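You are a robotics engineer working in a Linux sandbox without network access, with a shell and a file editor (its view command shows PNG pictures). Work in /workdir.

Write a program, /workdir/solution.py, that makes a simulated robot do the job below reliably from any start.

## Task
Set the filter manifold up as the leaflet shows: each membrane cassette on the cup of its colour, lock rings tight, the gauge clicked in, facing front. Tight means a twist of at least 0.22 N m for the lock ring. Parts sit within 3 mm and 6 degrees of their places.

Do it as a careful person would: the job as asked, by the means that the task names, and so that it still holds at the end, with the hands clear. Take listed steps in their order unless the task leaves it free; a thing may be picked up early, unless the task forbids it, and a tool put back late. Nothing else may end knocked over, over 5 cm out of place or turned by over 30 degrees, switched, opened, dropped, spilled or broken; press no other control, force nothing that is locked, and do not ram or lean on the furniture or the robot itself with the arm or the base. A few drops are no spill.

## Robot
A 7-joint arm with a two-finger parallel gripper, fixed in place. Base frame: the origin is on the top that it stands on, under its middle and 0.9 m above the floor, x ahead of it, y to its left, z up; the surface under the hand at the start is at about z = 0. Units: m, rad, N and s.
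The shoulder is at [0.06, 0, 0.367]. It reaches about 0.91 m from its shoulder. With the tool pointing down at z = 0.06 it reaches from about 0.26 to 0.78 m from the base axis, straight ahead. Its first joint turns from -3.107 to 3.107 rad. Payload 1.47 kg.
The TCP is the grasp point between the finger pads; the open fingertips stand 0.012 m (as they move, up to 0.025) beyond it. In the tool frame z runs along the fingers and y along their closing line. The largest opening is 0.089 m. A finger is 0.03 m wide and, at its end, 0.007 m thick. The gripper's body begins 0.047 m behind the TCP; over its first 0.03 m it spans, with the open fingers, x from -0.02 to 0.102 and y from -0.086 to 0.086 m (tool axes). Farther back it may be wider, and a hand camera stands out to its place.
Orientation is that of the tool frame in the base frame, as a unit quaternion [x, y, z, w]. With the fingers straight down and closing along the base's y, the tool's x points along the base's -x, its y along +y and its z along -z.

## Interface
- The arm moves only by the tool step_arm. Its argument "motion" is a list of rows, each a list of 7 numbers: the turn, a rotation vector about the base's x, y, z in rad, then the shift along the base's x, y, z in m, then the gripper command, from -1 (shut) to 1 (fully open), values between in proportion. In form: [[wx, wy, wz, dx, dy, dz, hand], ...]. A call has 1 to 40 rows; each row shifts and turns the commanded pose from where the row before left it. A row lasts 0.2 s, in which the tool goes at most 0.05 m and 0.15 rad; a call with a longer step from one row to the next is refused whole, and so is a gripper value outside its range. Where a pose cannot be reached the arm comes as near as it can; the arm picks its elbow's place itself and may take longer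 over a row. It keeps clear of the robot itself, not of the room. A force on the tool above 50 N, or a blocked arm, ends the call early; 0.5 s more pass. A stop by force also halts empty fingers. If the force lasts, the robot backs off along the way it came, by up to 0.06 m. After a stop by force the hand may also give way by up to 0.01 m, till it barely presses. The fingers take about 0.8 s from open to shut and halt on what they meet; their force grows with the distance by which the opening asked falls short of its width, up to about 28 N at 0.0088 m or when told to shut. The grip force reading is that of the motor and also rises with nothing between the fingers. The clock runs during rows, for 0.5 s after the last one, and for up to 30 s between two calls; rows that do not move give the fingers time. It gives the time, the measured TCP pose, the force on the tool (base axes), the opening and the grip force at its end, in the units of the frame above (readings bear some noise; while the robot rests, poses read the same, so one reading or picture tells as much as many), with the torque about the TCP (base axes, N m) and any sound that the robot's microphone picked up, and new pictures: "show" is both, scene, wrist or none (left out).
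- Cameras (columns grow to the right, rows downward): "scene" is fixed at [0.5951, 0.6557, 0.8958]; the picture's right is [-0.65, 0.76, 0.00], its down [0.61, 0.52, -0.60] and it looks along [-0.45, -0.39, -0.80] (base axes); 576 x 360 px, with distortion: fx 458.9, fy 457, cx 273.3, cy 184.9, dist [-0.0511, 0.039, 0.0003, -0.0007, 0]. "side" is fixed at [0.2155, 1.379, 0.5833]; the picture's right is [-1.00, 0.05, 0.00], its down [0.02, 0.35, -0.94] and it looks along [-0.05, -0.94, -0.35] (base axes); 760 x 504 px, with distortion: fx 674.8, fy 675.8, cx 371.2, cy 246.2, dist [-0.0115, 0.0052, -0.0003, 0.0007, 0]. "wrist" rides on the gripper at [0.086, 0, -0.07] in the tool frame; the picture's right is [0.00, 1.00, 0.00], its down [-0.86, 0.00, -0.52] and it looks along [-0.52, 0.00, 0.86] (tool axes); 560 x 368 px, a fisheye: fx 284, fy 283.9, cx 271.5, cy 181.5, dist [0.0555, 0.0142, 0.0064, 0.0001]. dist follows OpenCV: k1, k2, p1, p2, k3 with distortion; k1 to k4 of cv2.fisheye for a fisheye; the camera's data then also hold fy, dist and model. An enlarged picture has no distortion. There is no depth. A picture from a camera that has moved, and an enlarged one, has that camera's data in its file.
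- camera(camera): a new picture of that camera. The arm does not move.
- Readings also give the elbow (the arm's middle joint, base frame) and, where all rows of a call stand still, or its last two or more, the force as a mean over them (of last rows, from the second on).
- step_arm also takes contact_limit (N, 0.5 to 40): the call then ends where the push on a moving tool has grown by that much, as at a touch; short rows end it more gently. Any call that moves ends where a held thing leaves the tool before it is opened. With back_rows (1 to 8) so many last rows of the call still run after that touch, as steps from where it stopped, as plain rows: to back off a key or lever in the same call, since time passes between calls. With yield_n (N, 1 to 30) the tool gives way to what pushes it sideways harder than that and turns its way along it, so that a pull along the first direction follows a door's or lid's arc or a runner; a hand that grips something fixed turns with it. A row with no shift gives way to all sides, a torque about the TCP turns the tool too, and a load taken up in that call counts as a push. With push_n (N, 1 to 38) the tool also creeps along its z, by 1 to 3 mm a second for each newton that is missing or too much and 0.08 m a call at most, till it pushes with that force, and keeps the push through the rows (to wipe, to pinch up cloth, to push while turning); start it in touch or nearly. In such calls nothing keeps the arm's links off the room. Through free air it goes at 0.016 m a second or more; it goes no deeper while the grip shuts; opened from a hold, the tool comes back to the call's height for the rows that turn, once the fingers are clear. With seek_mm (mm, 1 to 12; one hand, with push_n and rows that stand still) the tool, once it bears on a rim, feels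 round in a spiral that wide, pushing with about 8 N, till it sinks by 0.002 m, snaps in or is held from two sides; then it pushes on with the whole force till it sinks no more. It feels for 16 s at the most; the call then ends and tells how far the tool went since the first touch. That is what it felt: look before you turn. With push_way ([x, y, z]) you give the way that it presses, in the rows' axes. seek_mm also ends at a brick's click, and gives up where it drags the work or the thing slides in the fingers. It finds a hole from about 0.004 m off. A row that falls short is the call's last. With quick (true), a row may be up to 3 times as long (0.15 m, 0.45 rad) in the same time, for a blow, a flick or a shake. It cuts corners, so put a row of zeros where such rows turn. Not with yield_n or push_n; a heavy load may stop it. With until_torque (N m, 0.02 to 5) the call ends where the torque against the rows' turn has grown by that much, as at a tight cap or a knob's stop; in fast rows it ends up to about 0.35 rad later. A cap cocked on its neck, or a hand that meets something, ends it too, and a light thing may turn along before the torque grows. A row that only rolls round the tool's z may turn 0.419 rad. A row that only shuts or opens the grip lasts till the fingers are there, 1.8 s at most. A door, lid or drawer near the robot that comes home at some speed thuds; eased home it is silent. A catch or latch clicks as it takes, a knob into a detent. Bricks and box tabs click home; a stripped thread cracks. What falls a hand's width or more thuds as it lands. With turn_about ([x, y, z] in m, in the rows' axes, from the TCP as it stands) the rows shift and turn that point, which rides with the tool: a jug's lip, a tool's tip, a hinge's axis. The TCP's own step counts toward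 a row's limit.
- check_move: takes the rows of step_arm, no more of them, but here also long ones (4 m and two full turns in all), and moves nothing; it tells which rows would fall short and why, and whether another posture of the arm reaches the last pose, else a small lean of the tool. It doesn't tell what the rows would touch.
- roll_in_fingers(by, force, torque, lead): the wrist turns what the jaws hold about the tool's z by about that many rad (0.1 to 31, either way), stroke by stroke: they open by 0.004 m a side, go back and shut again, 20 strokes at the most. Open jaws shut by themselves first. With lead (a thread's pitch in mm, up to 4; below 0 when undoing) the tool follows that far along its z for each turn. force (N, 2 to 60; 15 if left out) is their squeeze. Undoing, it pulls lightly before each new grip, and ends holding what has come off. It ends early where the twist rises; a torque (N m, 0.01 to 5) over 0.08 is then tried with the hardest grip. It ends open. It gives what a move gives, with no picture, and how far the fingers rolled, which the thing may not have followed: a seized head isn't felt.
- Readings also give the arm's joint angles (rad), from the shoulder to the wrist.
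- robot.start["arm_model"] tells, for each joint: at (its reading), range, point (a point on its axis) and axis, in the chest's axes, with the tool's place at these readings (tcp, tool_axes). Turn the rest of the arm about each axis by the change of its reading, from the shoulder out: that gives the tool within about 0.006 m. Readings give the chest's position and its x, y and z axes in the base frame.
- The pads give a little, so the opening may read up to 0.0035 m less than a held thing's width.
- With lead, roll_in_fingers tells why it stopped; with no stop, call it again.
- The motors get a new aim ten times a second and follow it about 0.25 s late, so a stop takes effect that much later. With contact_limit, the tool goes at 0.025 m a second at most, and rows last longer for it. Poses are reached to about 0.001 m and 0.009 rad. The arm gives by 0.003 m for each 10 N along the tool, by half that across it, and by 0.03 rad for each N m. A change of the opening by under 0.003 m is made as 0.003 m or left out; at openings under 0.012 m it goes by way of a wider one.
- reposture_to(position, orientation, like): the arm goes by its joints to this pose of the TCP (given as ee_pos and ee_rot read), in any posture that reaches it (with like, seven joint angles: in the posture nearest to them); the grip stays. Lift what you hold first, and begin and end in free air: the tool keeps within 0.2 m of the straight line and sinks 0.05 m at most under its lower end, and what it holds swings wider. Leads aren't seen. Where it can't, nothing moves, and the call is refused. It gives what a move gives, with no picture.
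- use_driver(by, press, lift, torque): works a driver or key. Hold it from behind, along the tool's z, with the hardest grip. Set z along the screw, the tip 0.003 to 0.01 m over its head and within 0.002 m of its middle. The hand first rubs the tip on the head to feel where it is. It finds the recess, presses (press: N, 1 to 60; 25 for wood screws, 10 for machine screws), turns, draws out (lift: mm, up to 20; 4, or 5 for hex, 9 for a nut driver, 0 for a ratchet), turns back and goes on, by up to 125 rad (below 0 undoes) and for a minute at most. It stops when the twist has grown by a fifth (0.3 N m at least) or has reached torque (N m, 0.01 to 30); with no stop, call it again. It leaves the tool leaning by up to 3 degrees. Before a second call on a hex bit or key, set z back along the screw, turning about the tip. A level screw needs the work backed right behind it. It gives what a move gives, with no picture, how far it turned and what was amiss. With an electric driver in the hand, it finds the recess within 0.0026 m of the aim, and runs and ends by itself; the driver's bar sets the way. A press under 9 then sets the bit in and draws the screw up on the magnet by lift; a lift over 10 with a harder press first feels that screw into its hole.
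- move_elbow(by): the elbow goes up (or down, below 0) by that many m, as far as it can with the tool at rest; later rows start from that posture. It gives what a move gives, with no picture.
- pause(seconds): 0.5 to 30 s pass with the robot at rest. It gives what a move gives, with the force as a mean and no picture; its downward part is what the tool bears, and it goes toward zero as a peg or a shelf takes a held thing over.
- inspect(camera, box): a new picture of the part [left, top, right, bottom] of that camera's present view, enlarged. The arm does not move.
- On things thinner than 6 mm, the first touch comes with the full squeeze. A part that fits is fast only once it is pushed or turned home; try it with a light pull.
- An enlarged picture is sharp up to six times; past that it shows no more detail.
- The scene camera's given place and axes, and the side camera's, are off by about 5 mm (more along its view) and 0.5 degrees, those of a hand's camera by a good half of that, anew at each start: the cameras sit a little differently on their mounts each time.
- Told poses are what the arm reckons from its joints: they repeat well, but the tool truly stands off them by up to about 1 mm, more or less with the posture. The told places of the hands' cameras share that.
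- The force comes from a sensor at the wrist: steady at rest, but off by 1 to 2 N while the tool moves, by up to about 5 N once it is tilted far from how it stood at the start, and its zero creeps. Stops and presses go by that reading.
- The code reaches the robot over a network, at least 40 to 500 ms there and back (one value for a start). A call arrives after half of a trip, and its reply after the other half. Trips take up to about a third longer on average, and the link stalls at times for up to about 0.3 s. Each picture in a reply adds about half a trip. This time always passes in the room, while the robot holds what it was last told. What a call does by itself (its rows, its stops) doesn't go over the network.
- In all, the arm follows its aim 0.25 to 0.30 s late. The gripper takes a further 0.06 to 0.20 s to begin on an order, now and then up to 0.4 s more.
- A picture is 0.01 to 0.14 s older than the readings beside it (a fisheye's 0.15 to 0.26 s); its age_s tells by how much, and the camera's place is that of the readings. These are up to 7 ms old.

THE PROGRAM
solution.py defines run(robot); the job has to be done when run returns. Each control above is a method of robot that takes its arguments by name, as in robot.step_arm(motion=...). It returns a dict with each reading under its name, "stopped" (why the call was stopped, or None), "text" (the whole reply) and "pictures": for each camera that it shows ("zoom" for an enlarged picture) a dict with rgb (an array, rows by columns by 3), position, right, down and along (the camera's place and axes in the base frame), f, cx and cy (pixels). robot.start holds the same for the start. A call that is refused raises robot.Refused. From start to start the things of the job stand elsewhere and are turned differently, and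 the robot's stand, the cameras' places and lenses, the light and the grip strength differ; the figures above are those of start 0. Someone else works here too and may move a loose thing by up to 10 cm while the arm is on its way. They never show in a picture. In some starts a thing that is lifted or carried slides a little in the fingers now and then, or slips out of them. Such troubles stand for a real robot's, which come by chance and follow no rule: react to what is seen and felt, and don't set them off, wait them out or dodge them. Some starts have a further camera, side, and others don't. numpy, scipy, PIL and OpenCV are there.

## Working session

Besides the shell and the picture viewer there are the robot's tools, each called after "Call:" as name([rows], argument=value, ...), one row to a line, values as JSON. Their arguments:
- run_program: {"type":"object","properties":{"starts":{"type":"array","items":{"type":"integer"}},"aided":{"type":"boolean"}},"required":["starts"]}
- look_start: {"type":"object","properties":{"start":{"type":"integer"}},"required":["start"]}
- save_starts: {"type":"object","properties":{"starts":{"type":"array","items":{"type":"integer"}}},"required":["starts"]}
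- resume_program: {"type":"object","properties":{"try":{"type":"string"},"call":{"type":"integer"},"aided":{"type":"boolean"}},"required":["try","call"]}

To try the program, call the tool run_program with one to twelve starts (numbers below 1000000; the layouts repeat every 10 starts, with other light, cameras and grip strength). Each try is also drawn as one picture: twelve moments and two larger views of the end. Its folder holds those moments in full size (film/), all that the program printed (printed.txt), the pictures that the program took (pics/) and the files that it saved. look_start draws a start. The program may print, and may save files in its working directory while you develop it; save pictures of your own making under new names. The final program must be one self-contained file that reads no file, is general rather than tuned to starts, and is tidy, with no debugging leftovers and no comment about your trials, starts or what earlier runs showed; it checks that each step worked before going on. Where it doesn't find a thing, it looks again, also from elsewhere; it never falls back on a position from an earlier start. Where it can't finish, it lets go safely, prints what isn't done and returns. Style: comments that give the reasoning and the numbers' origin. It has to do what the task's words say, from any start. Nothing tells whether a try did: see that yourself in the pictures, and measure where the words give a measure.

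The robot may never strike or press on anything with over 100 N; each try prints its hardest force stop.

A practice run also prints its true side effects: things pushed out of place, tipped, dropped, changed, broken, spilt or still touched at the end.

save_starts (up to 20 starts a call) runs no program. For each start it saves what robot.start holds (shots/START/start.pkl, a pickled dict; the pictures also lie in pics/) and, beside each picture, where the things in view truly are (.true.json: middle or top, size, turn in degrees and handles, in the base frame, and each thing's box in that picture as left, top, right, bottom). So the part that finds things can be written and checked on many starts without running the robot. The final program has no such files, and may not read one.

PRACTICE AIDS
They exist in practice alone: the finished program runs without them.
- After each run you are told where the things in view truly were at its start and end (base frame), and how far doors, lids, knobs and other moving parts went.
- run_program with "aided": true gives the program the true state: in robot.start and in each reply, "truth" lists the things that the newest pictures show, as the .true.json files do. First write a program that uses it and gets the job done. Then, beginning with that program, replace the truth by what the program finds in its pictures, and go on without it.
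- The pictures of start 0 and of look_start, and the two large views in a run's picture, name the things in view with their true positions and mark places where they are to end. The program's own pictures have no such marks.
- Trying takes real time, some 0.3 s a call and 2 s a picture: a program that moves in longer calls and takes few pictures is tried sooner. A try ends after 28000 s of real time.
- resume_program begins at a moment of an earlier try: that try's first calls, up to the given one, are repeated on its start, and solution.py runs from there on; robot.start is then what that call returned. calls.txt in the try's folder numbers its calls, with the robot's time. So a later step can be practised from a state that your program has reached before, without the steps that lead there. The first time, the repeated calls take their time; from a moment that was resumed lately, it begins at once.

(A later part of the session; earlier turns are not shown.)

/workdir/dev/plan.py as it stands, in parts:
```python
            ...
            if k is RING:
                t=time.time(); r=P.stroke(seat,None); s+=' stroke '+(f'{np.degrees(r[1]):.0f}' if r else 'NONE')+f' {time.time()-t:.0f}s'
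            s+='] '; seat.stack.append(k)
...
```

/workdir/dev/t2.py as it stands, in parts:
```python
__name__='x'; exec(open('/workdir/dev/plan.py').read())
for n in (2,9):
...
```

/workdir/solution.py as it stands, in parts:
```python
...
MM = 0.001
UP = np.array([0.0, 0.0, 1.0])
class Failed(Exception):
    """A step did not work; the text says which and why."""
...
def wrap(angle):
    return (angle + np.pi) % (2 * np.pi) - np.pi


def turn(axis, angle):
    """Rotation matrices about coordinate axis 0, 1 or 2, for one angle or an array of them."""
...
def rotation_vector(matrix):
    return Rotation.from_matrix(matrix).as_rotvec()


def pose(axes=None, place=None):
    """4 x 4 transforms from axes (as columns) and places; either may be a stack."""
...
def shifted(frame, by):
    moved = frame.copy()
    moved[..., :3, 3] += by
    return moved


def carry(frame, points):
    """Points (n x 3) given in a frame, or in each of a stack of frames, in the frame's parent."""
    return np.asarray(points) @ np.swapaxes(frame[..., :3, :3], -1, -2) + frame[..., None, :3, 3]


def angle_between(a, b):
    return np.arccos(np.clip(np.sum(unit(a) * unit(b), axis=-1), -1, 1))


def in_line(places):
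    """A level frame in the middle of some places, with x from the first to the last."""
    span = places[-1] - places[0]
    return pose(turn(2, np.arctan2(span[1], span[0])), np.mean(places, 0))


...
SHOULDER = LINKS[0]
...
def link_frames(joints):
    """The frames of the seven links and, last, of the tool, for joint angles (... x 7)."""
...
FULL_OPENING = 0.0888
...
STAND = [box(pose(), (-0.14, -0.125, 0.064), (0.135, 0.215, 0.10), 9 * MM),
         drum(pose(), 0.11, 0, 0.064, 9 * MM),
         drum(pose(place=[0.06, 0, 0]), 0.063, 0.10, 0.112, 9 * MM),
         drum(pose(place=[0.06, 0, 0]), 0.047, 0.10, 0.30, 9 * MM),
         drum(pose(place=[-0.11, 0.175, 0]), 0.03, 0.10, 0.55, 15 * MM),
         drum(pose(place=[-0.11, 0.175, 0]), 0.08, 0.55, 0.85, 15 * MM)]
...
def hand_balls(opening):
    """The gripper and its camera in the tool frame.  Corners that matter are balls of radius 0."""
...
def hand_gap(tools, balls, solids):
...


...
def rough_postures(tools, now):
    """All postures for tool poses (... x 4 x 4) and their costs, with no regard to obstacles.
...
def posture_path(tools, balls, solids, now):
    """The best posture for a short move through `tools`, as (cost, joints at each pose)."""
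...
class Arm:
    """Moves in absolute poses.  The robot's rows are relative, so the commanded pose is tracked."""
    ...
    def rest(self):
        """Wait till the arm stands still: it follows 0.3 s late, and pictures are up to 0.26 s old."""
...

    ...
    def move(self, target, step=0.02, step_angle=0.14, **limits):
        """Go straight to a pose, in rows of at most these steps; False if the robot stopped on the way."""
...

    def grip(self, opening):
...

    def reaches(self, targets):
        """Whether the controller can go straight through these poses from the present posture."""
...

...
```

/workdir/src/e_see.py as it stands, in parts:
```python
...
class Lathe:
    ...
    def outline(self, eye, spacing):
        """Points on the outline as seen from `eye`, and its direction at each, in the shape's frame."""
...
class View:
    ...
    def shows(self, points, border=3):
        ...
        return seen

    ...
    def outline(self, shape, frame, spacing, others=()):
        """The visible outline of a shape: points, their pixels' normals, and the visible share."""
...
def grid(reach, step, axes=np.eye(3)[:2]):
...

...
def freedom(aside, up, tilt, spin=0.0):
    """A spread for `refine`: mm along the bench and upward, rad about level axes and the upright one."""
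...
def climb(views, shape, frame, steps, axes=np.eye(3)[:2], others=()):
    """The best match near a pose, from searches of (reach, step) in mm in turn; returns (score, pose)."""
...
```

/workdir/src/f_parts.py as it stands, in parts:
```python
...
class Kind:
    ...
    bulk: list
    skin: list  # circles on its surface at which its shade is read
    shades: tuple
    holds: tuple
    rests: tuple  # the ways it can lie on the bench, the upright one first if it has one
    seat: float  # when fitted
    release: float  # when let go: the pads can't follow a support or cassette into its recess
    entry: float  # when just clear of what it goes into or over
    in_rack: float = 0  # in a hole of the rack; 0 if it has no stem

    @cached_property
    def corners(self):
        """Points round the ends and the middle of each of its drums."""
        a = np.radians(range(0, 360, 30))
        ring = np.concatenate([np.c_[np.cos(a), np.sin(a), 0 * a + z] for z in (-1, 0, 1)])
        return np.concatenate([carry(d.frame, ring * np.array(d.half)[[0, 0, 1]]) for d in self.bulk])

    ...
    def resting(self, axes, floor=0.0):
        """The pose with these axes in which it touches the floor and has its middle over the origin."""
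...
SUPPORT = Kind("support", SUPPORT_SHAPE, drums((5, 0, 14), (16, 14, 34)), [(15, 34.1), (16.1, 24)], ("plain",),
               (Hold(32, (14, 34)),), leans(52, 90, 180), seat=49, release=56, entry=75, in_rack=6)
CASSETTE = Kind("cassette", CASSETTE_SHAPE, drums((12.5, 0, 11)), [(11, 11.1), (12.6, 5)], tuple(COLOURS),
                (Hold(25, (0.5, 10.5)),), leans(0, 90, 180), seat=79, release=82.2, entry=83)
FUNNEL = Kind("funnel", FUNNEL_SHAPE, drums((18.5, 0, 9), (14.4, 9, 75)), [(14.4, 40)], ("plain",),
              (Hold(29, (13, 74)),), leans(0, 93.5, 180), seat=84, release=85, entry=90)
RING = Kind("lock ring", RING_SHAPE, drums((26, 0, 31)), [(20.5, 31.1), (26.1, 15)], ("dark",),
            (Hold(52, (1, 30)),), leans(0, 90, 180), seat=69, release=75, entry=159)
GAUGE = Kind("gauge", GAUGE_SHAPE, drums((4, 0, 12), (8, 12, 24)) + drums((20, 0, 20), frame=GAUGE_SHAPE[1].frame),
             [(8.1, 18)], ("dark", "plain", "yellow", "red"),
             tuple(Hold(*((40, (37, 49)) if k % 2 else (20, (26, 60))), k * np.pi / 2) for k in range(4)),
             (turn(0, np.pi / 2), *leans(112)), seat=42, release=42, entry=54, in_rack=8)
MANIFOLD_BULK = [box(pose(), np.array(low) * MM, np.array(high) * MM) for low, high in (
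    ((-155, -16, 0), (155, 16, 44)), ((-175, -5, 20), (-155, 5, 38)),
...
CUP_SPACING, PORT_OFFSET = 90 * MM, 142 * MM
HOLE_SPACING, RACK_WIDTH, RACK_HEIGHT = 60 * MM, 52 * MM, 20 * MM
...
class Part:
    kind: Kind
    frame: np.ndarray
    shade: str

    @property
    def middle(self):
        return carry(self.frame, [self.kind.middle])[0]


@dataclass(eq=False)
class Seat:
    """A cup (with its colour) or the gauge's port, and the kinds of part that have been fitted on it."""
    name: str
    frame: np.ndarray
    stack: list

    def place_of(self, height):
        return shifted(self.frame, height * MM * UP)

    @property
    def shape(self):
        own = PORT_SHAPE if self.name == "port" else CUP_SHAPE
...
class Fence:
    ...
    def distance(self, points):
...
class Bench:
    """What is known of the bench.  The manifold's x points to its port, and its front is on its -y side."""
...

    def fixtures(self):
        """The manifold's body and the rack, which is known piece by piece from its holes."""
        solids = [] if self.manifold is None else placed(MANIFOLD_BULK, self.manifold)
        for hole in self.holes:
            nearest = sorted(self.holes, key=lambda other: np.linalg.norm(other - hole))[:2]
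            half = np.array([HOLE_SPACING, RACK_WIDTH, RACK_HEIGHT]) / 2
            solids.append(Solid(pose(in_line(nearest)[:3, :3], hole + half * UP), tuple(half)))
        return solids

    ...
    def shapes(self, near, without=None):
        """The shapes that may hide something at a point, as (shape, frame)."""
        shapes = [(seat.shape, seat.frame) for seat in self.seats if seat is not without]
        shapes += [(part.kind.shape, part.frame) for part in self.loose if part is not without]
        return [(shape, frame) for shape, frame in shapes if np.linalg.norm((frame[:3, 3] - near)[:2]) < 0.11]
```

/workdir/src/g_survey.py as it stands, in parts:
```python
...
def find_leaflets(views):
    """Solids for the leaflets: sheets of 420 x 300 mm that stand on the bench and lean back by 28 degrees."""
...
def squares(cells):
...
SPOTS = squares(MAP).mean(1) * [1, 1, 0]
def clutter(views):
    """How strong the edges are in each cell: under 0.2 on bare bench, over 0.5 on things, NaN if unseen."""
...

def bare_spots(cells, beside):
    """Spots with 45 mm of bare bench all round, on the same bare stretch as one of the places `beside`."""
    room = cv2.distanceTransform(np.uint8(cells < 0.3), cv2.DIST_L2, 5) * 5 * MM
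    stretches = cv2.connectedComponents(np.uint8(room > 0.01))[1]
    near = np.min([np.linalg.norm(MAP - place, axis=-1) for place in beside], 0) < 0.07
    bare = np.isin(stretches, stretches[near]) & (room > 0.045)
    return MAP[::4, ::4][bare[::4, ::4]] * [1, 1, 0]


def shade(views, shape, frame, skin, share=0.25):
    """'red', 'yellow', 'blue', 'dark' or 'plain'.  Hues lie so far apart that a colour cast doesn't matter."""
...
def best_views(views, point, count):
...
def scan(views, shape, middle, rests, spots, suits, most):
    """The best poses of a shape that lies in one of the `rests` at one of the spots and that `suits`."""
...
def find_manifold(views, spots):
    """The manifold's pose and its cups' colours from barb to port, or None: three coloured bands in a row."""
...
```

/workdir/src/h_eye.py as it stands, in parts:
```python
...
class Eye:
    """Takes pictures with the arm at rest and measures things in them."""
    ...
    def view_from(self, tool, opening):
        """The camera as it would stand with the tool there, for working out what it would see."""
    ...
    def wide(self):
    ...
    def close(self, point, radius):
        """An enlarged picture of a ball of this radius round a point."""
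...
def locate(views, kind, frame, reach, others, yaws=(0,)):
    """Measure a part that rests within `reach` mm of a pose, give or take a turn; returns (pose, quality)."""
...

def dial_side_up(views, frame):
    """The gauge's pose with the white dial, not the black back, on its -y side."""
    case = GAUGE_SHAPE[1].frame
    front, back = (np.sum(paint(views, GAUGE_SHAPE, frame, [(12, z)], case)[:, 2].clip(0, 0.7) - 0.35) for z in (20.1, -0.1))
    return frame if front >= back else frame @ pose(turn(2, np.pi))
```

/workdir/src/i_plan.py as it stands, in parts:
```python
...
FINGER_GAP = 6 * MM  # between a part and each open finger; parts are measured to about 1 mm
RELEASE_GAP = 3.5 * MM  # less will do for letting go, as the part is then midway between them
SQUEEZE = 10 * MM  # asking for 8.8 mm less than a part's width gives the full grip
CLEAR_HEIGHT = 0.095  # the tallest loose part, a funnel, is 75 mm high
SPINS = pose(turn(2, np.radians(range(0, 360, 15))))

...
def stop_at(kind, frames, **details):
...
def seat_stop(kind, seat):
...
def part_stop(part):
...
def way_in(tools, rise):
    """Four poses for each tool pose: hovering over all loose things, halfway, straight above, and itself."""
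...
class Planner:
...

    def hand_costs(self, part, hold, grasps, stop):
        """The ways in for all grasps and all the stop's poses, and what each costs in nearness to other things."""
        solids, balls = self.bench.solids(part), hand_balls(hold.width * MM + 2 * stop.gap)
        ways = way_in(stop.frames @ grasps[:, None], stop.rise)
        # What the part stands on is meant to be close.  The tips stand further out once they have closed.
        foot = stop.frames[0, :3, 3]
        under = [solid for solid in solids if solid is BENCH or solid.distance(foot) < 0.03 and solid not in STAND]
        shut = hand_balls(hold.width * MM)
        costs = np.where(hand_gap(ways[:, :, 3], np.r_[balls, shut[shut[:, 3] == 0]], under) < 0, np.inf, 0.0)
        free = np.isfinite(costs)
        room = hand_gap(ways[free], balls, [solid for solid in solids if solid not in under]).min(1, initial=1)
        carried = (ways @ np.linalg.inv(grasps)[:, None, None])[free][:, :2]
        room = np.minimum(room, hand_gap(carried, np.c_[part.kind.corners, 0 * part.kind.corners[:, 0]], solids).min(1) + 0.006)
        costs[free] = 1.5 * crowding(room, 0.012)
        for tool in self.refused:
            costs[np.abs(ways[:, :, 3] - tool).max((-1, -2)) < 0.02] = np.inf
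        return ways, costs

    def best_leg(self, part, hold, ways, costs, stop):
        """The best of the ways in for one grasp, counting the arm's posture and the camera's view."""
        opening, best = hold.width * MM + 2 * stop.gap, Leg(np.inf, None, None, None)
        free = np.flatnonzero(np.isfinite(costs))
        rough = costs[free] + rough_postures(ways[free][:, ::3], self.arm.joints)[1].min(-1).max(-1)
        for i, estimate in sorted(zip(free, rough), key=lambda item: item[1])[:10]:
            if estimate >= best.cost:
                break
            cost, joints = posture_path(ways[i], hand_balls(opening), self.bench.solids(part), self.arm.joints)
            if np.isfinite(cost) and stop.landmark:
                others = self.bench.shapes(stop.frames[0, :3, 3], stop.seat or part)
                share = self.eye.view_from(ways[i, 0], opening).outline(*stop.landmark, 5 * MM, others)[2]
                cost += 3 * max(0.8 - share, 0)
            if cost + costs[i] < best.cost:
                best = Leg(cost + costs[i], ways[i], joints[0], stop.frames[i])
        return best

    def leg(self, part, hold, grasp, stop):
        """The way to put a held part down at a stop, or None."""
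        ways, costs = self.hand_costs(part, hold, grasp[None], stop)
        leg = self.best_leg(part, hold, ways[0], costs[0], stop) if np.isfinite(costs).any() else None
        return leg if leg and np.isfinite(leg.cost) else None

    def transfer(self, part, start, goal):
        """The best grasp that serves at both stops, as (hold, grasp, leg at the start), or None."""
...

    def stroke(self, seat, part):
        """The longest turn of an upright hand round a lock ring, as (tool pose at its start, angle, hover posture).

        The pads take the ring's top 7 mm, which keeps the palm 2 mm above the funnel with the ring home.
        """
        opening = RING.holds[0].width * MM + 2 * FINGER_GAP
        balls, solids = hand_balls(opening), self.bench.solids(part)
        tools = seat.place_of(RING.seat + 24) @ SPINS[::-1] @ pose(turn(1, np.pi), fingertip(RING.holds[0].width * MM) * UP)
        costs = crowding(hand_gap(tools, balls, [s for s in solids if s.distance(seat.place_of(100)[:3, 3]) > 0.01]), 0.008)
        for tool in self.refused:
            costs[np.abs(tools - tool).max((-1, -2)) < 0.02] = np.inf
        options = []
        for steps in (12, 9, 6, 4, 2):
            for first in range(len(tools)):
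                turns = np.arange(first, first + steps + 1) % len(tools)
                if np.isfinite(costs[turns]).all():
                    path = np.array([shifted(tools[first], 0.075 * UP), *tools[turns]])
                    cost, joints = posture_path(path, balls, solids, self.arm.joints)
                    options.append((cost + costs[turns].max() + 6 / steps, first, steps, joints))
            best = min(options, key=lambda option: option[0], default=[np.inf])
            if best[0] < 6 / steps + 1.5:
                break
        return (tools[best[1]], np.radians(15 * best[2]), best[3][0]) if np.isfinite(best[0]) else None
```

```bash
cd /workdir; python - <<'E'
def sub(f,a,b,n=1):
    s=open(f).read(); assert a in s,(f,a); open(f,'w').write(s.replace(a,b) if n==0 else s.replace(a,b,n))
sub('src/i_plan.py',"def hand_costs(self, part, hold, grasps, stop):","def hand_costs(self, part, hold, grasps, stop, slack=0.0):")
sub('src/i_plan.py',"under) < 0, np.inf, 0.0)","under) < -slack, np.inf, 0.0)")
sub('src/i_plan.py',"""        \"\"\"The way to put a held part down at a stop, or None.\"\"\"
        ways, costs = self.hand_costs(part, hold, grasp[None], stop)""","""        \"\"\"The way to put a held part down at a stop, or None.  It may have slid, so the tips may just touch there.\"\"\"
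        ways, costs = self.hand_costs(part, hold, grasp[None], stop, slack=3.5 * MM)""")
sub('src/f_parts.py',"""MANIFOLD_BULK =""","""ORDER = (SUPPORT, CASSETTE, FUNNEL, RING, GAUGE)  # the leaflet's steps
MANIFOLD_BULK =""")
E
cat > src/j_scout.py <<'E'


# ---------------------------------------------------------------------------------------------
# Taking stock of the bench.
# ---------------------------------------------------------------------------------------------
SWEEP_HEIGHT = 0.31  # keeps the fingertips 30 mm above a leaflet that hasn't been found yet
YAWS = np.radians(range(0, 360, 15))


def stations(point):
    """Tool poses that have the camera look at a point from all round, 40 degrees off the vertical:
    steep enough to see past neighbours, flat enough to show a clear funnel's lines apart."""
    level = SPINS[::2, :3, :3] @ turn(1, np.pi)
    sight = level @ [-np.sin(0.7), 0, np.cos(0.7)]
    return np.concatenate([pose(axes, point - distance * sight - axes @ CAMERA_ON_TOOL[:3, 3])
                           for axes in (level, level @ turn(1, -0.35)) for distance in (0.25, 0.32)])


class Scout:
    def __init__(self, arm, eye, bench):
        self.arm, self.eye, self.bench = arm, eye, bench
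        self.first_clutter = None

    def go_to(self, tool, floor=CLEAR_HEIGHT):
        balls, solids = hand_balls(self.arm.opening), self.bench.solids()
        cost, joints = posture_path(tool[None], balls, solids, self.arm.joints)
        return np.isfinite(cost) and self.arm.travel(joints[0], balls, solids, floor)

    def sweep(self, aside):
        """Wide pictures of all that the arm reaches: an arc looking inward at the stand, then one looking out."""
        self.arm.grip(FULL_OPENING)
        arcs = [(bearing, 0.33, np.pi) for bearing in range(-80, 81, 40)]
        arcs += [(bearing, 0.36, 0.2) for bearing in np.linspace(90, -90, 9)]
        views = []
        for bearing, radius, spin in arcs:
            way = turn(2, np.radians(bearing + aside))
            tool = pose(way @ turn(2, spin) @ turn(1, np.pi), way @ [radius, 0, SWEEP_HEIGHT] + [SHOULDER[0], 0, 0])
            if self.go_to(tool, SWEEP_HEIGHT - 0.025):
                views.append(self.eye.wide())
        return views

    def face(self, shape, frame, middle, earlier):
        """Go to where the camera sees a shape well, from another side than in the `earlier` views."""
        balls, solids = hand_balls(self.arm.opening), self.bench.solids()
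        tools = stations(middle)
        tools = tools[(hand_gap(tools, balls, solids) > 0.01) & (tools[:, 2, 3] > CLEAR_HEIGHT + 0.025)]
        sights = middle - (tools @ CAMERA_ON_TOOL)[:, :3, 3]
        costs = rough_postures(tools, self.arm.joints)[1].min(-1, initial=np.inf) + 6 * np.linalg.norm(sights, axis=1)
        for view in earlier:
            costs += 5 * np.maximum(0.9 - angle_between(sights, middle - view.eye), 0)
        others = self.bench.shapes(middle, frame)
        for i in np.flatnonzero(np.isfinite(costs)):
            costs[i] += 4 * (1 - self.eye.view_from(tools[i], self.arm.opening).outline(shape, frame, 6 * MM, others)[2])
        return any(np.isfinite(costs[i]) and self.go_to(tools[i]) for i in np.argsort(costs)[:6])

    def calibrate(self):
        """Look at the cups and the port from four sides.  That measures them, and the camera's mount too."""
        seats, sides, shots = self.bench.seats, [], []
        for _ in range(4):
            if self.face(seats[1].shape, seats[1].frame, seats[1].middle, sides):
                sides.append(self.eye.view_from(self.arm.tool, self.arm.opening))
                shots += [(i, self.eye.close(seat.middle, 0.035)) for i, seat in enumerate(seats)
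                          if sides[-1].shows(seat.middle + grid(0.02, 0.02), 10).mean() > 0.8]
        for reach in (9, 2):
            sightings = []
            for i, view in shots:
                shape, others = seats[i].shape, self.bench.shapes(seats[i].middle, seats[i].frame)
                _, frame = climb([view], shape, seats[i].frame, [(reach, 1.5), (1.5, 0.5)], view.frame[:3, :2].T, others)
                frame, quality = refine([view], shape, frame, freedom(3, 3, 0), others)
                if quality > 0.55:
                    sightings.append((i, view, frame[:3, 3]))
            if len(sightings) < 6:
                return False
            places = self.eye.calibrate(sightings, np.array([seat.frame[:3, 3] for seat in seats]))
            self.bench.set_manifold(places, [seat.name for seat in seats])
        return True

    def survey(self):
        """Find the leaflets, the manifold and the parts; if need be, look again from in between."""
        self.arm.move(shifted(self.arm.tool, max(SWEEP_HEIGHT + 0.02 - self.arm.tool[2, 3], 0) * UP), step=0.04)
        views = []
        for aside in (0, 11, -6):
            views += self.sweep(aside)
            self.bench.leaflets[:] = find_leaflets(views[-14:])
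            found = find_manifold(views, busy_spots(clutter(views)))
            if found:
                frame, colours = found
                places = carry(frame, np.outer([-CUP_SPACING, 0, CUP_SPACING, PORT_OFFSET], [1, 0, 0]))
                self.bench.set_manifold(places, [*colours, "port"])
                if self.calibrate():
                    self.first_clutter = clutter(views)
                    return self.take_stock(views, self.first_clutter, fallen=False)
        raise Failed("the manifold was not found")

    def search(self, attempt):
        """Look over the bench again: first where it has changed, then everywhere and from in between."""
        views = self.sweep((0, 11, -6)[attempt % 3])
        for part in list(self.bench.loose):
            near = best_views(views, part.middle, 3)
            others = self.bench.shapes(part.middle, part.frame)
            if near and climb(near, part.kind.shape, part.frame, [(2, 2)], others=others)[0] < 0.22:
                self.bench.loose.remove(part)
        cells = clutter(views)
        self.take_stock(views, cells if attempt else cells - self.first_clutter + 0.15, fallen=True)

    def take_stock(self, views, cells, fallen):
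        """Look for the parts that aren't accounted for.  The plainest to see come first, and rule out their places."""
        for kind in (CASSETTE, RING, SUPPORT, GAUGE, FUNNEL):
            missing = self.bench.missing(kind)
            for frame in self.candidates(views, kind, busy_spots(cells), fallen, missing + 3) if missing else ():
                if self.bench.missing(kind) and self.vacant(kind, frame):
                    self.confirm(kind, frame)
        parts = [part.frame[:3, 3] for part in self.bench.loose]
        self.bench.bare = bare_spots(clutter(views), parts + [seat.frame[:3, 3] for seat in self.bench.seats])

    def vacant(self, kind, frame):
        middle = carry(frame, [kind.middle])
        return min(solid.distance(middle)[0] for solid in self.bench.things() + self.bench.leaflets + STAND[:2]) > 0

    def candidates(self, views, kind, spots, fallen, most):
        def suits(frame):
            return self.vacant(kind, frame) and shade(views, kind.shape, frame, kind.skin) in kind.shades

        rests = [pose(turn(2, yaw), kind.in_rack * MM * UP) for yaw in (YAWS[:12] if kind is GAUGE else [0])]
        if kind is GAUGE and len(self.bench.holes) > 1 and not fallen:
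            row = [2 * a - b for a, b in permutations(self.bench.holes, 2) if np.linalg.norm(a - b) < 1.2 * HOLE_SPACING]
            spots = row or spots
        if fallen:
            rests += lying_rests(kind)
        return [frame for _, frame in scan(views, kind.shape, kind.middle, rests, spots, suits, most)]

    def confirm(self, kind, frame):
        """Look closely at what may be a part, from a second side if in doubt, and note it if it is one."""
        views, middle = [], carry(frame, [kind.middle])[0]
        others = self.bench.shapes(middle)
        while len(views) < 2 and self.face(kind.shape, frame, middle, views):
            views.append(self.eye.close(middle, kind.size + 0.012))
            found, quality = locate(views, kind, frame, 6, others, np.radians(range(-16, 17, 8)))
            colour = shade(views, kind.shape, found, kind.skin)
            if quality > kind.clarity * (1 if len(views) == 2 else 1.25) and colour in kind.shades:
                self.bench.add(Part(kind, dial_side_up(views, found) if kind is GAUGE else found, colour))
                return
E
cat > src/k_job.py <<'E'


# ---------------------------------------------------------------------------------------------
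# Picking, putting and tightening.
# ---------------------------------------------------------------------------------------------
TOUCH = 7.0  # N; the force reading wanders by 2 N while the tool moves
TIGHT = 0.42  # N m; well over the 0.22 asked for, as readings scatter, and under the 0.55 that the pads can pass on


@dataclass(eq=False)
class Held:
    part: Part
    hold: Hold
    grasp: np.ndarray


class Job:
    def __init__(self, robot):
        self.bench = Bench()
        self.arm = Arm(robot)
        self.eye = Eye(self.arm, self.bench)
        self.scout = Scout(self.arm, self.eye, self.bench)
        self.planner = Planner(self.arm, self.eye, self.bench)
        self.held = None
        self.way_out = []  # tool poses that lead from where the hand works back into free air

    def travel(self, joints):
        balls = hand_balls(self.arm.opening)
        if self.held:
            corners = carry(np.linalg.inv(self.held.grasp), self.held.part.kind.corners)
            balls = np.r_[balls, np.c_[corners, np.zeros(len(corners))]]
        if not self.arm.travel(joints, balls, self.bench.solids(), CLEAR_HEIGHT):
            self.planner.refused.append(link_frames(joints)[-1])
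            raise Failed("the arm found no way there")

    def go_in(self, tools, step=4 * MM):
        """From the hover down to the last pose, feeling for contact; returns how far short it stopped."""
        self.way_out = [tools[-2], tools[0]]
        if self.arm.move(tools[-2], step=5 * MM, contact_limit=TOUCH):
            self.arm.move(tools[-1], step=step, contact_limit=TOUCH)
        return self.arm.tool[2, 3] - tools[-1][2, 3]

    def go_out(self):
        while self.way_out:
            if self.arm.tool[2, 3] < self.way_out[0][2, 3] - MM:
                self.arm.move(self.way_out[0], step=8 * MM)
            del self.way_out[0]

    def squeeze(self, hold):
        self.arm.grip(hold.width * MM - SQUEEZE)
        if abs(self.arm.width - hold.width * MM) > 4 * MM:  # the pads give by up to 3.5 mm
            self.arm.grip(hold.width * MM + 2 * FINGER_GAP)
            raise Failed("the fingers did not close on the part")

    def let_go(self):
        hold, self.held, self.arm.holding = self.held.hold, None, None
        self.arm.grip(hold.width * MM + 2 * RELEASE_GAP)

    def measure_part(self, part):
        """Measure a loose part from the hover; returns the change of its pose."""
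        view = self.eye.close(part.middle, part.kind.size + 0.012)
        others = self.bench.shapes(part.middle, part.frame)
        frame, quality = locate([view], part.kind, part.frame, 9, others, np.radians([0, -8, 8]))
        if quality < part.kind.clarity or shade([view], part.kind.shape, frame, part.kind.skin) not in part.kind.shades:
            self.bench.loose.remove(part)
            raise Failed("the part is no longer where it was")
        change, part.frame = frame @ np.linalg.inv(part.frame), frame
        return change

    def measure_grasp(self):
        """Measure the part in the fingers.  Between flat pads it can only slide along them and pitch."""
        kind, grasp = self.held.part.kind, self.held.grasp
        view = self.eye.close(carry(self.arm.tool @ np.linalg.inv(grasp), [kind.middle])[0], kind.size + 0.01)
        self.held.grasp = np.linalg.inv(locate_held(view, kind, view.tool @ np.linalg.inv(grasp))) @ view.tool

    def measure_seat(self, seat):
        """Measure a seat from the posture in which the arm will serve it, so that the arm's own error cancels."""
        view = self.eye.close(seat.middle, seat.size + 0.008)
        others = self.bench.shapes(seat.middle, seat.frame)
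        if self.held:
            others.append((self.held.part.kind.shape, view.tool @ np.linalg.inv(self.held.grasp)))
        _, frame = climb([view], seat.shape, seat.frame, [(3, 0.75)], others=others)
        frame, quality = refine([view], seat.shape, frame, freedom(1.5, 0.5, 0), others)
        if quality < 0.35:
            raise Failed("the seat is not where it was")
        seat.frame = frame

    def pick(self, part, goal):
        """Take a part in a grasp that also serves at the goal; False if there is no such grasp."""
        for _ in range(6):
            plan = self.planner.transfer(part, part_stop(part), goal)
            if not plan:
                return False
            hold, grasp, leg = plan
            self.arm.grip(hold.width * MM + 2 * FINGER_GAP)
            self.travel(leg.joints)
            tools = self.measure_part(part) @ leg.tools
            if np.abs(tools - leg.tools)[-1, :3, 3].max() > 3 * MM:
                continue
            if not self.arm.reaches(tools[2:]):
                self.planner.refused.append(leg.tools[-1])
                continue
            if self.go_in(tools) > 2 * MM:
                raise Failed("the fingers met something on the way to the part")
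            self.squeeze(hold)
            self.bench.loose.remove(part)
            self.held, self.arm.holding = Held(part, hold, grasp), self.arm.width
            self.go_out()
            self.measure_grasp()
            return True
        raise Failed("the part could not be reached")

    def bring(self, stop):
        """Carry the held part over a stop; returns the way in and the pose that the part will have there."""
        for _ in range(6):
            leg = self.planner.leg(self.held.part, self.held.hold, self.held.grasp, stop)
            if not leg:
                raise Failed("the part can't be put there as it is held")
            self.travel(leg.joints)
            self.measure_grasp()
            frame = leg.frame
            if stop.seat:
                self.measure_seat(stop.seat)
                frame = pose(frame[:3, :3], stop.seat.place_of(self.held.part.kind.release)[:3, 3])
            tools = way_in(frame @ self.held.grasp, stop.rise)
            if np.abs((tools - leg.tools)[-1] * [1, 1, 1, 20]).max() > 0.07:  # 4 degrees or 3.5 mm: plan anew
                continue
            if self.arm.reaches(tools[2:]):
                return tools, frame
            self.planner.refused.append(leg.tools[-1])
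        raise Failed("the part's place could not be reached")

    def park(self, stop):
        """Put the held part down on the bench or in the rack."""
        tools, frame = self.bring(stop)
        if self.go_in(tools) > 4 * MM:
            raise Failed("the part met something while it was put down")
        part = self.held.part
        self.let_go()
        self.bench.add(Part(part.kind, frame, part.shade))
        self.go_out()

    def insert(self, seat):
        """Lower the held part onto its seat and let go."""
        kind = self.held.part.kind
        for _ in range(3):
            tools, _ = self.bring(seat_stop(kind, seat))
            tools[-1, 2, 3] -= 1.2 * MM  # to be sure of reaching the seat despite the errors in height
            if self.go_in(tools, 3 * MM) < 4.2 * MM:
                if kind is GAUGE:
                    self.click(tools[-1])
                self.let_go()
                return self.go_out()
            self.go_out()
        raise Failed("the part would not go onto its seat")

    def click(self, tool):
        """Press the gauge home.  It takes up to 20 N, under which the arm gives by 6 mm."""
        self.arm.heard = ""
        self.arm.move(shifted(tool, -9 * MM * UP), step=2 * MM, contact_limit=27)

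    def sits(self, kind, seat, height):
        """Whether a part of this kind is seen to sit square on the seat with its foot at about this height."""
        frame = seat.place_of(height)
        middle = carry(frame, [kind.middle])[0]
        view, others = self.eye.close(middle, kind.size + 0.008), self.bench.shapes(middle)
        _, found = climb([view], kind.shape, frame, [(4, 0.5)], UP[None], others)
        found, quality = refine([view], kind.shape, found, freedom(0.5, 2, 0.04, 0.08 * (kind is GAUGE)), others)
        askew = np.linalg.norm(rotation_vector(found[:3, :3] @ frame[:3, :3].T))
        return quality > 0.8 * kind.clarity and abs(found[2, 3] - frame[2, 3]) < 2 * MM and askew < np.radians(4.5)

    def tighten(self, seat):
        """Screw a lock ring down, stroke by stroke, and nip it up."""
        hold = RING.holds[0]
        opening = hold.width * MM + 2 * RELEASE_GAP
        plan = self.planner.stroke(seat)
        if not plan:
            raise Failed("there is no room to turn the ring")
        start, angle, joints = plan
        self.arm.grip(hold.width * MM + 2 * FINGER_GAP)
        self.travel(joints)
        before = seat.frame
        self.measure_seat(seat)
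        start = shifted(start, (seat.frame - before)[:3, 3])
        if self.go_in([shifted(start, 0.075 * UP), shifted(start, 0.03 * UP), start]) > 2 * MM:
            raise Failed("the fingers met something on the way to the ring")
        self.way_out = []

        def turned_by(a, sunk=0.0):
            return pose(turn(2, -a) @ start[:3, :3], start[:3, 3] - sunk * UP)

        def turn_to(a, **limits):
            """Clockwise from the stroke's start, in two halves so that the way round is never in doubt."""
            now = self.turned(start)
            return all(self.arm.move(turned_by(b), **limits) for b in ((now + a) / 2, a))

        try:
            for _ in range(int(30 / angle)):
                self.arm.rest()
                zero = self.arm.state["ft_torque"][2]
                self.squeeze(hold)
                if not turn_to(angle, step_angle=0.11, until_torque=0.15):
                    break
                self.arm.grip(opening)
                turn_to(0, step_angle=0.4)
            twists = []
            for _ in range(40):
                now = self.turned(start)
                if now > angle - 0.1 or not twists:
                    self.arm.grip(opening)
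                    turn_to(0, step_angle=0.4)
                    self.squeeze(hold)
                    now = 0
                self.arm.move(turned_by(now + 0.08))
                twists.append(self.arm.state["ft_torque"][2] - zero)
                if np.mean(([0, 0] + twists)[-3:]) > TIGHT:
                    break
            print("twists", np.round(twists, 2))
        finally:
            self.arm.grip(opening)
            self.way_out = [shifted(self.arm.aim, 0.075 * UP)]
        self.go_out()

    def turned(self, start):
        """How far the hand has turned clockwise from a pose."""
        return (0.3 - rotation_vector(self.arm.aim[:3, :3] @ start[:3, :3].T)[2]) % (2 * np.pi) - 0.3

    def fetch(self, kind, seat):
        """Get a part for this seat into the hand."""
        for attempt in range(4):
            parts = [part for part in self.bench.loose
                     if part.kind is kind and (kind is not CASSETTE or part.shade == seat.name)]
            if parts:
                break
            self.scout.search(attempt)
        else:
            raise Failed("the part was not found")
        part = max(parts, key=lambda part: np.linalg.norm(part.middle - SHOULDER))
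        goal = seat_stop(kind, seat)
        if self.pick(part, goal):
            return
        for stop in self.planner.parking(part, goal):
            if self.pick(part, stop):
                self.park(stop)
                if self.pick(self.bench.loose[-1], goal):
                    return
                break
        raise Failed("no grasp was found that brings the part to its seat")

    def fit(self, kind, seat):
        for attempt in range(6):
            try:
                if not self.held:
                    self.fetch(kind, seat)
                self.insert(seat)
                if not self.sits(kind, seat, kind.release if kind is RING else kind.seat):
                    raise Failed("the part does not sit right")
                seat.stack.append(kind)
                if kind is RING:
                    self.tighten(seat)
                return
            except Failed as trouble:
                print(f"{kind.name} for the {seat.name} seat: {trouble}")
                if isinstance(trouble, Slipped):
                    self.held = self.arm.holding = None
                self.go_out()
        raise Failed(f"the {kind.name} was not fitted")


def run(robot):
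    job = Job(robot)
    job.scout.survey()
    for kind in ORDER:
        for seat in job.bench.seats[3:] if kind is GAUGE else job.bench.seats[:3]:
            job.fit(kind, seat)
    job.arm.move(shifted(job.arm.aim, 0.08 * UP))
E
python - <<'E'
def sub(f,a,b,n=1):
    s=open(f).read(); assert a in s,(f,a); open(f,'w').write(s.replace(a,b) if n==0 else s.replace(a,b,n))
f='/workdir/src/f_parts.py'
sub(f,"    in_rack: float = 0  #","    clarity: float  # the least share of its outline that shows as an edge in an enlarged picture\n    in_rack: float = 0  #")
sub(f,"entry=75, in_rack","entry=75, clarity=0.55, in_rack")
sub(f,"entry=83)","entry=83, clarity=0.6)")
sub(f,"entry=90)","entry=90, clarity=0.3)")
sub(f,"entry=159)","entry=159, clarity=0.5)")
sub(f,"entry=54, in_rack","entry=54, clarity=0.4, in_rack")
sub(f,"""    @property
    def shape(self):
        own =""","""    @property
    def span(self):
        \"\"\"The heights between which it shows, with what is on it.\"\"\"
        tops = [kind.seat * MM + 2 * kind.middle[2] for kind in self.stack]
        return (0.038, max([0.054, *tops])) if self.name == "port" else (0.047, max([0.075, *tops]))

    @property
    def middle(self):
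        return self.frame[:3, 3] + np.mean(self.span) * UP

    @property
    def size(self):
        return np.hypot(np.ptp(self.span) / 2, 0.01 if self.name == "port" else 0.021)

    @property
    def shape(self):
        own =""")
sub(f,"""    def fixtures(self):""","""    def set_manifold(self, places, names):
        \"\"\"Note where the cups and, last, the port are.\"\"\"
        self.manifold = in_line(places[:3])
        self.seats = [Seat(name, pose(self.manifold[:3, :3], place), []) for name, place in zip(names, places)]

    def add(self, part):
        self.loose.append(part)
        if part.kind.in_rack and part.frame[2, 2] > 0.95:
            hole = part.frame[:3, 3] * [1, 1, 0]
            self.holes = [other for other in self.holes if np.linalg.norm(other - hole) > HOLE_SPACING / 2] + [hole]

    def missing(self, kind):
        \"\"\"How many parts of a kind are neither fitted nor known to lie somewhere.\"\"\"
        known = sum(kind in seat.stack for seat in self.seats) + sum(part.kind is kind for part in self.loose)
        return (1 if kind is GAUGE else 3) - known

    def fixtures(self):""")
sub(f,"""        \"\"\"The shapes that may hide something at a point, as (shape, frame).\"\"\"
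        shapes = [(seat.shape, seat.frame) for seat in self.seats if seat is not without]
        shapes += [(part.kind.shape, part.frame) for part in self.loose if part is not without]
        return [(shape, frame) for shape, frame in shapes if np.linalg.norm((frame[:3, 3] - near)[:2]) < 0.11]""",
"""        \"\"\"The shapes that may hide something at a point, as (shape, frame), but for the one in the frame `without`.\"\"\"
        shapes = [(seat.shape, seat.frame) for seat in self.seats] + [(p.kind.shape, p.frame) for p in self.loose]
        return [(shape, frame) for shape, frame in shapes
                if frame is not without and np.linalg.norm((frame[:3, 3] - near)[:2]) < 0.11]""")
f='/workdir/src/i_plan.py'
sub(f,"others = self.bench.shapes(stop.frames[0, :3, 3], stop.seat or part)","others = self.bench.shapes(stop.frames[0, :3, 3], stop.landmark[1])")
sub(f,"def stroke(self, seat, part):","def stroke(self, seat):")
sub(f,"balls, solids = hand_balls(opening), self.bench.solids(part)\n        tools = seat","balls, solids = hand_balls(opening), self.bench.solids()\n        tools = seat")
sub(f,"    def stroke(self","""    def parking(self, part, goal=None):
        \"\"\"Stops at which to put a part down, those from which it can go on to the goal first.\"\"\"
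        kind, things = part.kind, self.bench.things(part) + self.bench.leaflets + STAND
        places = np.r_[self.bench.bare, np.reshape(self.bench.holes, (-1, 3))] 
        stops = []
        if kind.in_rack:
            others = [other.frame[:3, 3] for other in self.bench.loose]
            for hole in sorted(self.bench.holes, key=lambda hole: abs(np.linalg.norm(hole[:2] - SHOULDER[:2]) - 0.45)):
                if all(np.linalg.norm(hole - other) > 0.02 for other in others):
                    stops.append(stop_at(kind, pose(turn(2, YAWS if kind is GAUGE else 0), hole + kind.in_rack * MM * UP)))
        return stops

    def stroke(self""")
sub(f,"SPINS = pose(turn(2, np.radians(range(0, 360, 15))))","YAWS = np.radians(range(0, 360, 15))\nSPINS = pose(turn(2, YAWS))")
sub('/workdir/src/j_scout.py',"YAWS = np.radians(range(0, 360, 15))\n","")
sub('/workdir/src/g_survey.py',"def bare_spots(","""def busy_spots(cells):
    return SPOTS[(squares(cells) > 0.35).any(1) & (np.linalg.norm(SPOTS[:, :2] - SHOULDER[:2], axis=1) < 0.9)]


def bare_spots(""")
sub('/workdir/src/h_eye.py',"def dial_side_up(","""def locate_held(view, kind, frame):
    \"\"\"Measure a part in the fingers.  Between flat pads it can only slide along them and pitch.

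    One picture tells its pose to about 1 mm and 2 degrees, which is no better than the grasp was aimed.
    So a small difference is only half believed; a large one means that the part has slid.
    \"\"\"
    x, y, z = view.tool[:3, :3].T

    def spread(slide, pitch):
        pivot = np.cross(y, frame[:3, 3] - view.tool[:3, 3] - 0.015 * z)
        return np.array([[*x * slide, 0, 0, 0], [*z * slide, 0, 0, 0], [*y * 0.3 * MM, 0, 0, 0],
                         [*pivot * pitch, *y * pitch], [0, 0, 0, *x * 0.008]]).T

    kept, quality = refine([view], kind.shape, frame, spread(0.6 * MM, 0.012))
    tries = [climb([view], kind.shape, turned(kind, frame, y, pitch), [(12, 2), (2, 0.7)], np.array([x, z]))
             for pitch in np.radians(range(-30, 31, 5))]
    slid, better = refine([view], kind.shape, max(tries, key=lambda item: item[0])[1], spread(3 * MM, 0.08))
    return slid if better > quality + 0.08 else kept


def lying_rests(kind):
    \"\"\"All the ways in which a part can lie on the bench but upright, every 15 degrees round.\"\"\"
    return [kind.resting(turn(2, yaw) @ axes) for axes in kind.rests if axes[2, 2] < 0.99
            for yaw in np.radians(range(0, 360 if axes[2, 2] > -0.99 else 1, 15))]


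def dial_side_up(""")
sub('/workdir/dev/plan.py',"P.stroke(seat,None)","P.stroke(seat)")
E
cat > dev/build.sh <<'E'
#!/bin/bash
# build.sh [dev] : concatenates the sources; with "dev" the logging wrapper is appended
cd /workdir; cat src/[a-y]_*.py > solution.py
if [ "$1" = dev ]; then cat dev/wrap.py >> solution.py; shift; for f in "$@"; do cat $f >> solution.py; done; fi
python -m pyflakes solution.py 2>/dev/null; python -c "import ast;ast.parse(open('/workdir/solution.py').read())"
E
chmod +x dev/build.sh
cat > dev/wrap.py <<'E'


# ======== development wrapper ========
import pickle, sys, time, traceback, os
np.set_printoptions(precision=1, suppress=True, linewidth=200)
_LOG = open('log.txt', 'w'); _G = dict(n=0, truth={}, pics=0, last=[], job=None, t=0)
def log(*a): print(f"[{_G['n']} {_G['t']:.0f}s]", *a, file=_LOG, flush=True)
class _Proxy:
    def __init__(s, r): s._r = r; s.start = r.start; s.Refused = r.Refused
    def __getattr__(s, name):
        f = getattr(s._r, name)
        def call(**k):
            _G['n'] += 1
            try: r = f(**k)
            except s.Refused as e: log('REFUSED', name, str(e)[:150]); raise
            _G['t'] = r.get('time_s', _G['t'])
            if r.get('truth'): _G['last'] = r['truth']
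            if r.get('stopped') or r.get('heard'): log('  ', name, 'stop:', str(r.get('stopped'))[:60], 'heard', r.get('heard'), 'F', r.get('wrist_force'), 'z', r.get('ee_pos', [0]*3)[2])
            return r
        return call
def _true(frame, shape):
    kind = next((k for k in ORDER if k.shape is shape), None)
    if not kind: return ''
    mid = carry(frame, [kind.middle])[0]
    T = [t for t in _G['last'] if t['name'].endswith(kind.name)]
    if not T: return kind.name
    t = min(T, key=lambda t: np.linalg.norm(mid - t['centre']))
    return f"{kind.name} err {(mid - t['centre']) * 1000} truetilt {t.get('tilt')}"
_dev = Eye.developed
def _developed(s, picture):
    v = _dev(s, picture); _G['pics'] += 1; v.no = _G['pics']
    who = [f.name for f in traceback.extract_stack()[:-1]][-3:]
    p = dict(picture, position=v.told[:3, 3], w=s.arm.width, mount=s.mount.copy(), truth=_G['last'], who=who, call=_G['n'], tool=s.arm.tool)
    p['rgb'] = cv2.imencode('.png', picture['rgb'])[1]
    pickle.dump(p, open(f'v{v.no:03d}.pkl', 'wb'))
    return v
Eye.developed = _developed
_refine = refine
_FITS = []
def refine(views, shape, frame, spread, others=()):
    f, q = _refine(views, shape, frame, spread, others)
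    who = [x.name for x in traceback.extract_stack()[:-1]][-2:]
    _FITS.append(dict(views=[getattr(v, 'no', 0) for v in views], who=who, start=frame, frame=f, q=q, kind=next((k.name for k in ORDER if k.shape is shape), len(shape))))
    if who[-1] != 'calibrate':
        log('   fit', '/'.join(who), [getattr(v, 'no', 0) for v in views], f'q {q:.2f} at', f[:3, 3] * 1000, f'tilt {np.degrees(angle_between(f[:3, 2], UP)):.1f}', _true(f, shape))
    return f, q
def _trace(cls, name, show=lambda s, a, r: ''):
    f = getattr(cls, name)
    def g(s, *a, **k):
        t = time.process_time(); r = f(s, *a, **k)
        log(name, show(s, a, r), f'({time.process_time() - t:.0f}s)'); return r
    setattr(cls, name, g)
_trace(Eye, 'calibrate', lambda s, a, r: f'{len(a[0])} mount {s.mount[:3, 3] * 1000} {rotation_vector(s.mount[:3, :3]) * 1000} places {(r * 1000).round(1).tolist()}')
_trace(Scout, 'sweep', lambda s, a, r: len(r))
_trace(Scout, 'candidates', lambda s, a, r: f'{a[1].name} spots {len(a[2])} {[(f[:2, 3] * 1000).round().tolist() for f in r]}')
_trace(Scout, 'take_stock', lambda s, a, r: f'missing {[s.bench.missing(k) for k in ORDER]} bare {len(s.bench.bare)} leaflets {len(s.bench.leaflets)}')
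_trace(Planner, 'transfer', lambda s, a, r: f'{a[0].kind.name} ' + (f'lean {np.degrees(angle_between(-r[1][:3, 2], UP)):.0f} cost {r[2].cost:.1f}' if r else 'NONE'))
_trace(Job, 'go_in', lambda s, a, r: f"short {r * 1000:.1f} F {s.arm.state['wrist_force']} miss {(s.arm.tool - a[0][-1])[:2, 3] * 1000}")
_trace(Job, 'sits', lambda s, a, r: f'{a[0].name} {a[1].name} {r}')
_trace(Job, 'squeeze', lambda s, a, r: f"w {s.arm.width} F {s.arm.state['wrist_force']}")
_print = print
def print(*a, **k):
    if k.get('file') is None: log('PRINT', *a)
    _print(*a, **k)
_run = run
def run(robot):
    _G['job'] = None
    try: (globals().get('experiment') or _run)(_Proxy(robot))
    except Exception: print(traceback.format_exc()[-900:])
    finally: pickle.dump(_FITS, open('fits.pkl', 'wb')); log('cpu', time.process_time())
E
dev/build.sh dev
```

```text
(no output)
```

Call:
run_program(starts=[1], aided=true)

```text
start 1: the program ran to its end; ended at 176 s after 98 calls; force stops 0; side effects: none; picture: runs/026_start1/film.png
truly, at the start (base frame, m): filter manifold middle [0.291, 0.098, 0.038], turned -115.0 degrees; filter support middle [0.081, -0.153, 0.023], turned -60.0 degrees; blue membrane cassette middle [0.125, 0.249, 0.006], turned -86.0 degrees; filter funnel middle [0.317, 0.324, 0.038], turned -77.0 degrees; filter support middle [0.112, -0.205, 0.023], turned -60.0 degrees; yellow membrane cassette middle [0.164, 0.363, 0.006], turned -94.0 degrees; filter funnel middle [0.243, 0.39, 0.038], turned -67.0 degrees; filter support middle [0.142, -0.256, 0.023], turned -60.0 degrees; red membrane cassette middle [0.079, 0.284, 0.006], turned -56.0 degrees; filter funnel middle [0.359, 0.493, 0.038], turned -115.0 degrees; lock ring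 middle [0.266, -0.159, 0.016], turned -102.0 degrees; lock ring middle [0.348, -0.21, 0.016], turned -67.0 degrees; lock ring middle [0.261, -0.322, 0.016], turned -107.0 degrees; vacuum gauge middle [0.173, -0.308, 0.04], turned -60.0 degrees; filter manifold leaflet middle [0.565, 0.055, 0.133], turned -102.0 degrees
truly, at the end (base frame, m): filter manifold middle [0.291, 0.098, 0.038], turned -115.0 degrees; filter support middle [0.081, -0.153, 0.023], turned -60.0 degrees; blue membrane cassette middle [0.125, 0.249, 0.006], turned -86.0 degrees; filter funnel middle [0.317, 0.324, 0.038], turned -77.0 degrees; filter support middle [0.112, -0.205, 0.023], turned -60.0 degrees; yellow membrane cassette middle [0.164, 0.363, 0.006], turned -94.0 degrees; filter funnel middle [0.243, 0.39, 0.038], turned -67.0 degrees; filter support middle [0.142, -0.256, 0.023], turned -60.0 degrees; red membrane cassette middle [0.079, 0.284, 0.006], turned -56.0 degrees; filter funnel middle [0.359, 0.493, 0.038], turned -115.0 degrees; lock ring middle [0.266, -0.159, 0.016], turned -102.0 degrees; lock ring middle [0.348, -0.21, 0.016], turned -67.0 degrees; lock ring middle [0.261, -0.322, 0.016], turned -107.0 degrees; vacuum gauge middle [0.173, -0.308, 0.04], turned -60.0 degrees; stem holder middle [0.127, -0.231, 0.01], turned -60.0 degrees
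~~~~~~~~~~~~^^^^^^^^^^^^^^^^^^^^^^^^^^^^^^^^^^^^^^^^^
  File "solution.py", line 1834, in g
    t = time.process_time(); r = f(s, *a, **k)
                                 ~^^^^^^^^^^^^
  File "solution.py", line 1478, in take_stock
    self.confirm(kind, frame)
    ~~~~~~~~~~~~^^^^^^^^^^^^^
  File "solution.py", line 1502, in confirm
    while len(views) < 2 and self.face(kind.shape, frame, middle, views):
                             ~~~~~~~~~^^^^^^^^^^^^^^^^^^^^^^^^^^^^^^^^^^
  File "solution.py", line 1414, in face
    costs = rough_postures(tools, self.arm.joints)[1].min(-1, initial=np.inf) + 6 * np.linalg.norm(sights, axis=1)
            ~~~~~~~~~~~~~~^^^^^^^^^^^^^^^^^^^^^^^^
  File "solution.py", line 280, in rough_postures
    q = solve_joints(tools[..., None, :, :], last_joint).reshape(*tools.shape[:-2], -1, 7)
ValueError: cannot reshape array of size 0 into shape (0,newaxis,7)
```

```bash
cd /workdir; cut -c1-250 runs/026_start1/log.txt | head -60
```

```text
[46 49s] sweep 13 (1s)
[72 108s] calibrate 12 mount [1.2 2.4 0.1] [-1.3 -1.8  2.8] places [[325.5, 171.6, 0.2], [287.7, 89.5, 0.1], [249.8, 7.5, -0.1], [228.4, -40.0, -0.4]] (0s)
[72 108s] calibrate 10 mount [0.6 2.  0.3] [-2.2 -0.3  4.1] places [[325.5, 171.6, 0.1], [287.8, 89.6, -0.0], [249.8, 7.5, -0.2], [228.8, -39.7, -0.0]] (0s)
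[72 108s] candidates cassette spots 368 [[78.0, 287.0], [126.0, 251.0], [165.0, 365.0], [314.0, 694.0], [312.0, 651.0], [297.0, 662.0]] (8s)
[76 136s]    fit confirm/locate [27] q 0.90 at [ 79.5 284.3  -0.1] tilt 0.1 cassette err [ 0.5  0.3 -0.6] truetilt 0
[79 139s]    fit confirm/locate [28] q 0.93 at [125.6 249.   -0.1] tilt 0.0 cassette err [ 0.6 -0.  -0.6] truetilt 0
[82 142s]    fit confirm/locate [29] q 0.90 at [164.5 363.   -0. ] tilt 0.1 cassette err [ 0.5 -0.  -0.5] truetilt 0
[82 142s] candidates lock ring spots 368 [[267.0, -160.0], [348.0, -212.0], [263.0, -323.0], [139.0, -254.0], [108.0, -202.0], [88.0, -152.0]] (8s)
[86 156s]    fit confirm/locate [30] q 0.91 at [ 266.7 -159.9   -0.1] tilt 0.2 lock ring err [ 0.7 -0.8 -0.6] truetilt 0
[89 158s]    fit confirm/locate [31] q 0.92 at [ 348.8 -210.1   -0. ] tilt 0.2 lock ring err [ 0.8 -0.  -0.5] truetilt 0
[92 161s]    fit confirm/locate [32] q 0.94 at [ 262. -323.    0.] tilt 0.2 lock ring err [ 0.9 -0.9 -0.5] truetilt 0
[92 161s] candidates support spots 368 [[144.0, -256.0], [112.0, -204.0], [204.0, 674.0], [130.0, 247.0], [88.0, 283.0], [236.0, 852.0]] (7s)
[95 172s]    fit confirm/locate [33] q 0.89 at [ 143.2 -257.3    6. ] tilt 0.1 support err [ 1.2 -1.3  0. ] truetilt 0
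[98 175s]    fit confirm/locate [34] q 0.90 at [ 112.6 -205.6    6.1] tilt 0.0 support err [ 0.6 -0.6  0.1] truetilt 0
[98 175s] PRINT ~~~~~~~~~~~~^^^^^^^^^^^^^^^^^^^^^^^^^^^^^^^^^^^^^^^^^
  File "solution.py", line 1834, in g
    t = time.process_time(); r = f(s, *a, **k)
                                 ~^^^^^^^^^^^^
  File "solution.py", line 1478, in take_stock
    self.confirm(kind, frame)
    ~~~~~~~~~~~~^^^^^^^^^^^^^
  File "solution.py", line 1502, in confirm
    while len(views) < 2 and self.face(kind.shape, frame, middle, views):
                             ~~~~~~~~~^^^^^^^^^^^^^^^^^^^^^^^^^^^^^^^^^^
  File "solution.py", line 1414, in face
    costs = rough_postures(tools, self.arm.joints)[1].min(-1, initial=np.inf) + 6 * np.linalg.norm(sights, axis=1)
            ~~~~~~~~~~~~~~^^^^^^^^^^^^^^^^^^^^^^^^
  File "solution.py", line 280, in rough_postures
    q = solve_joints(tools[..., None, :, :], last_joint).reshape(*tools.shape[:-2], -1, 7)
ValueError: cannot reshape array of size 0 into shape (0,newaxis,7)

[98 175s] cpu 81.791914077
```

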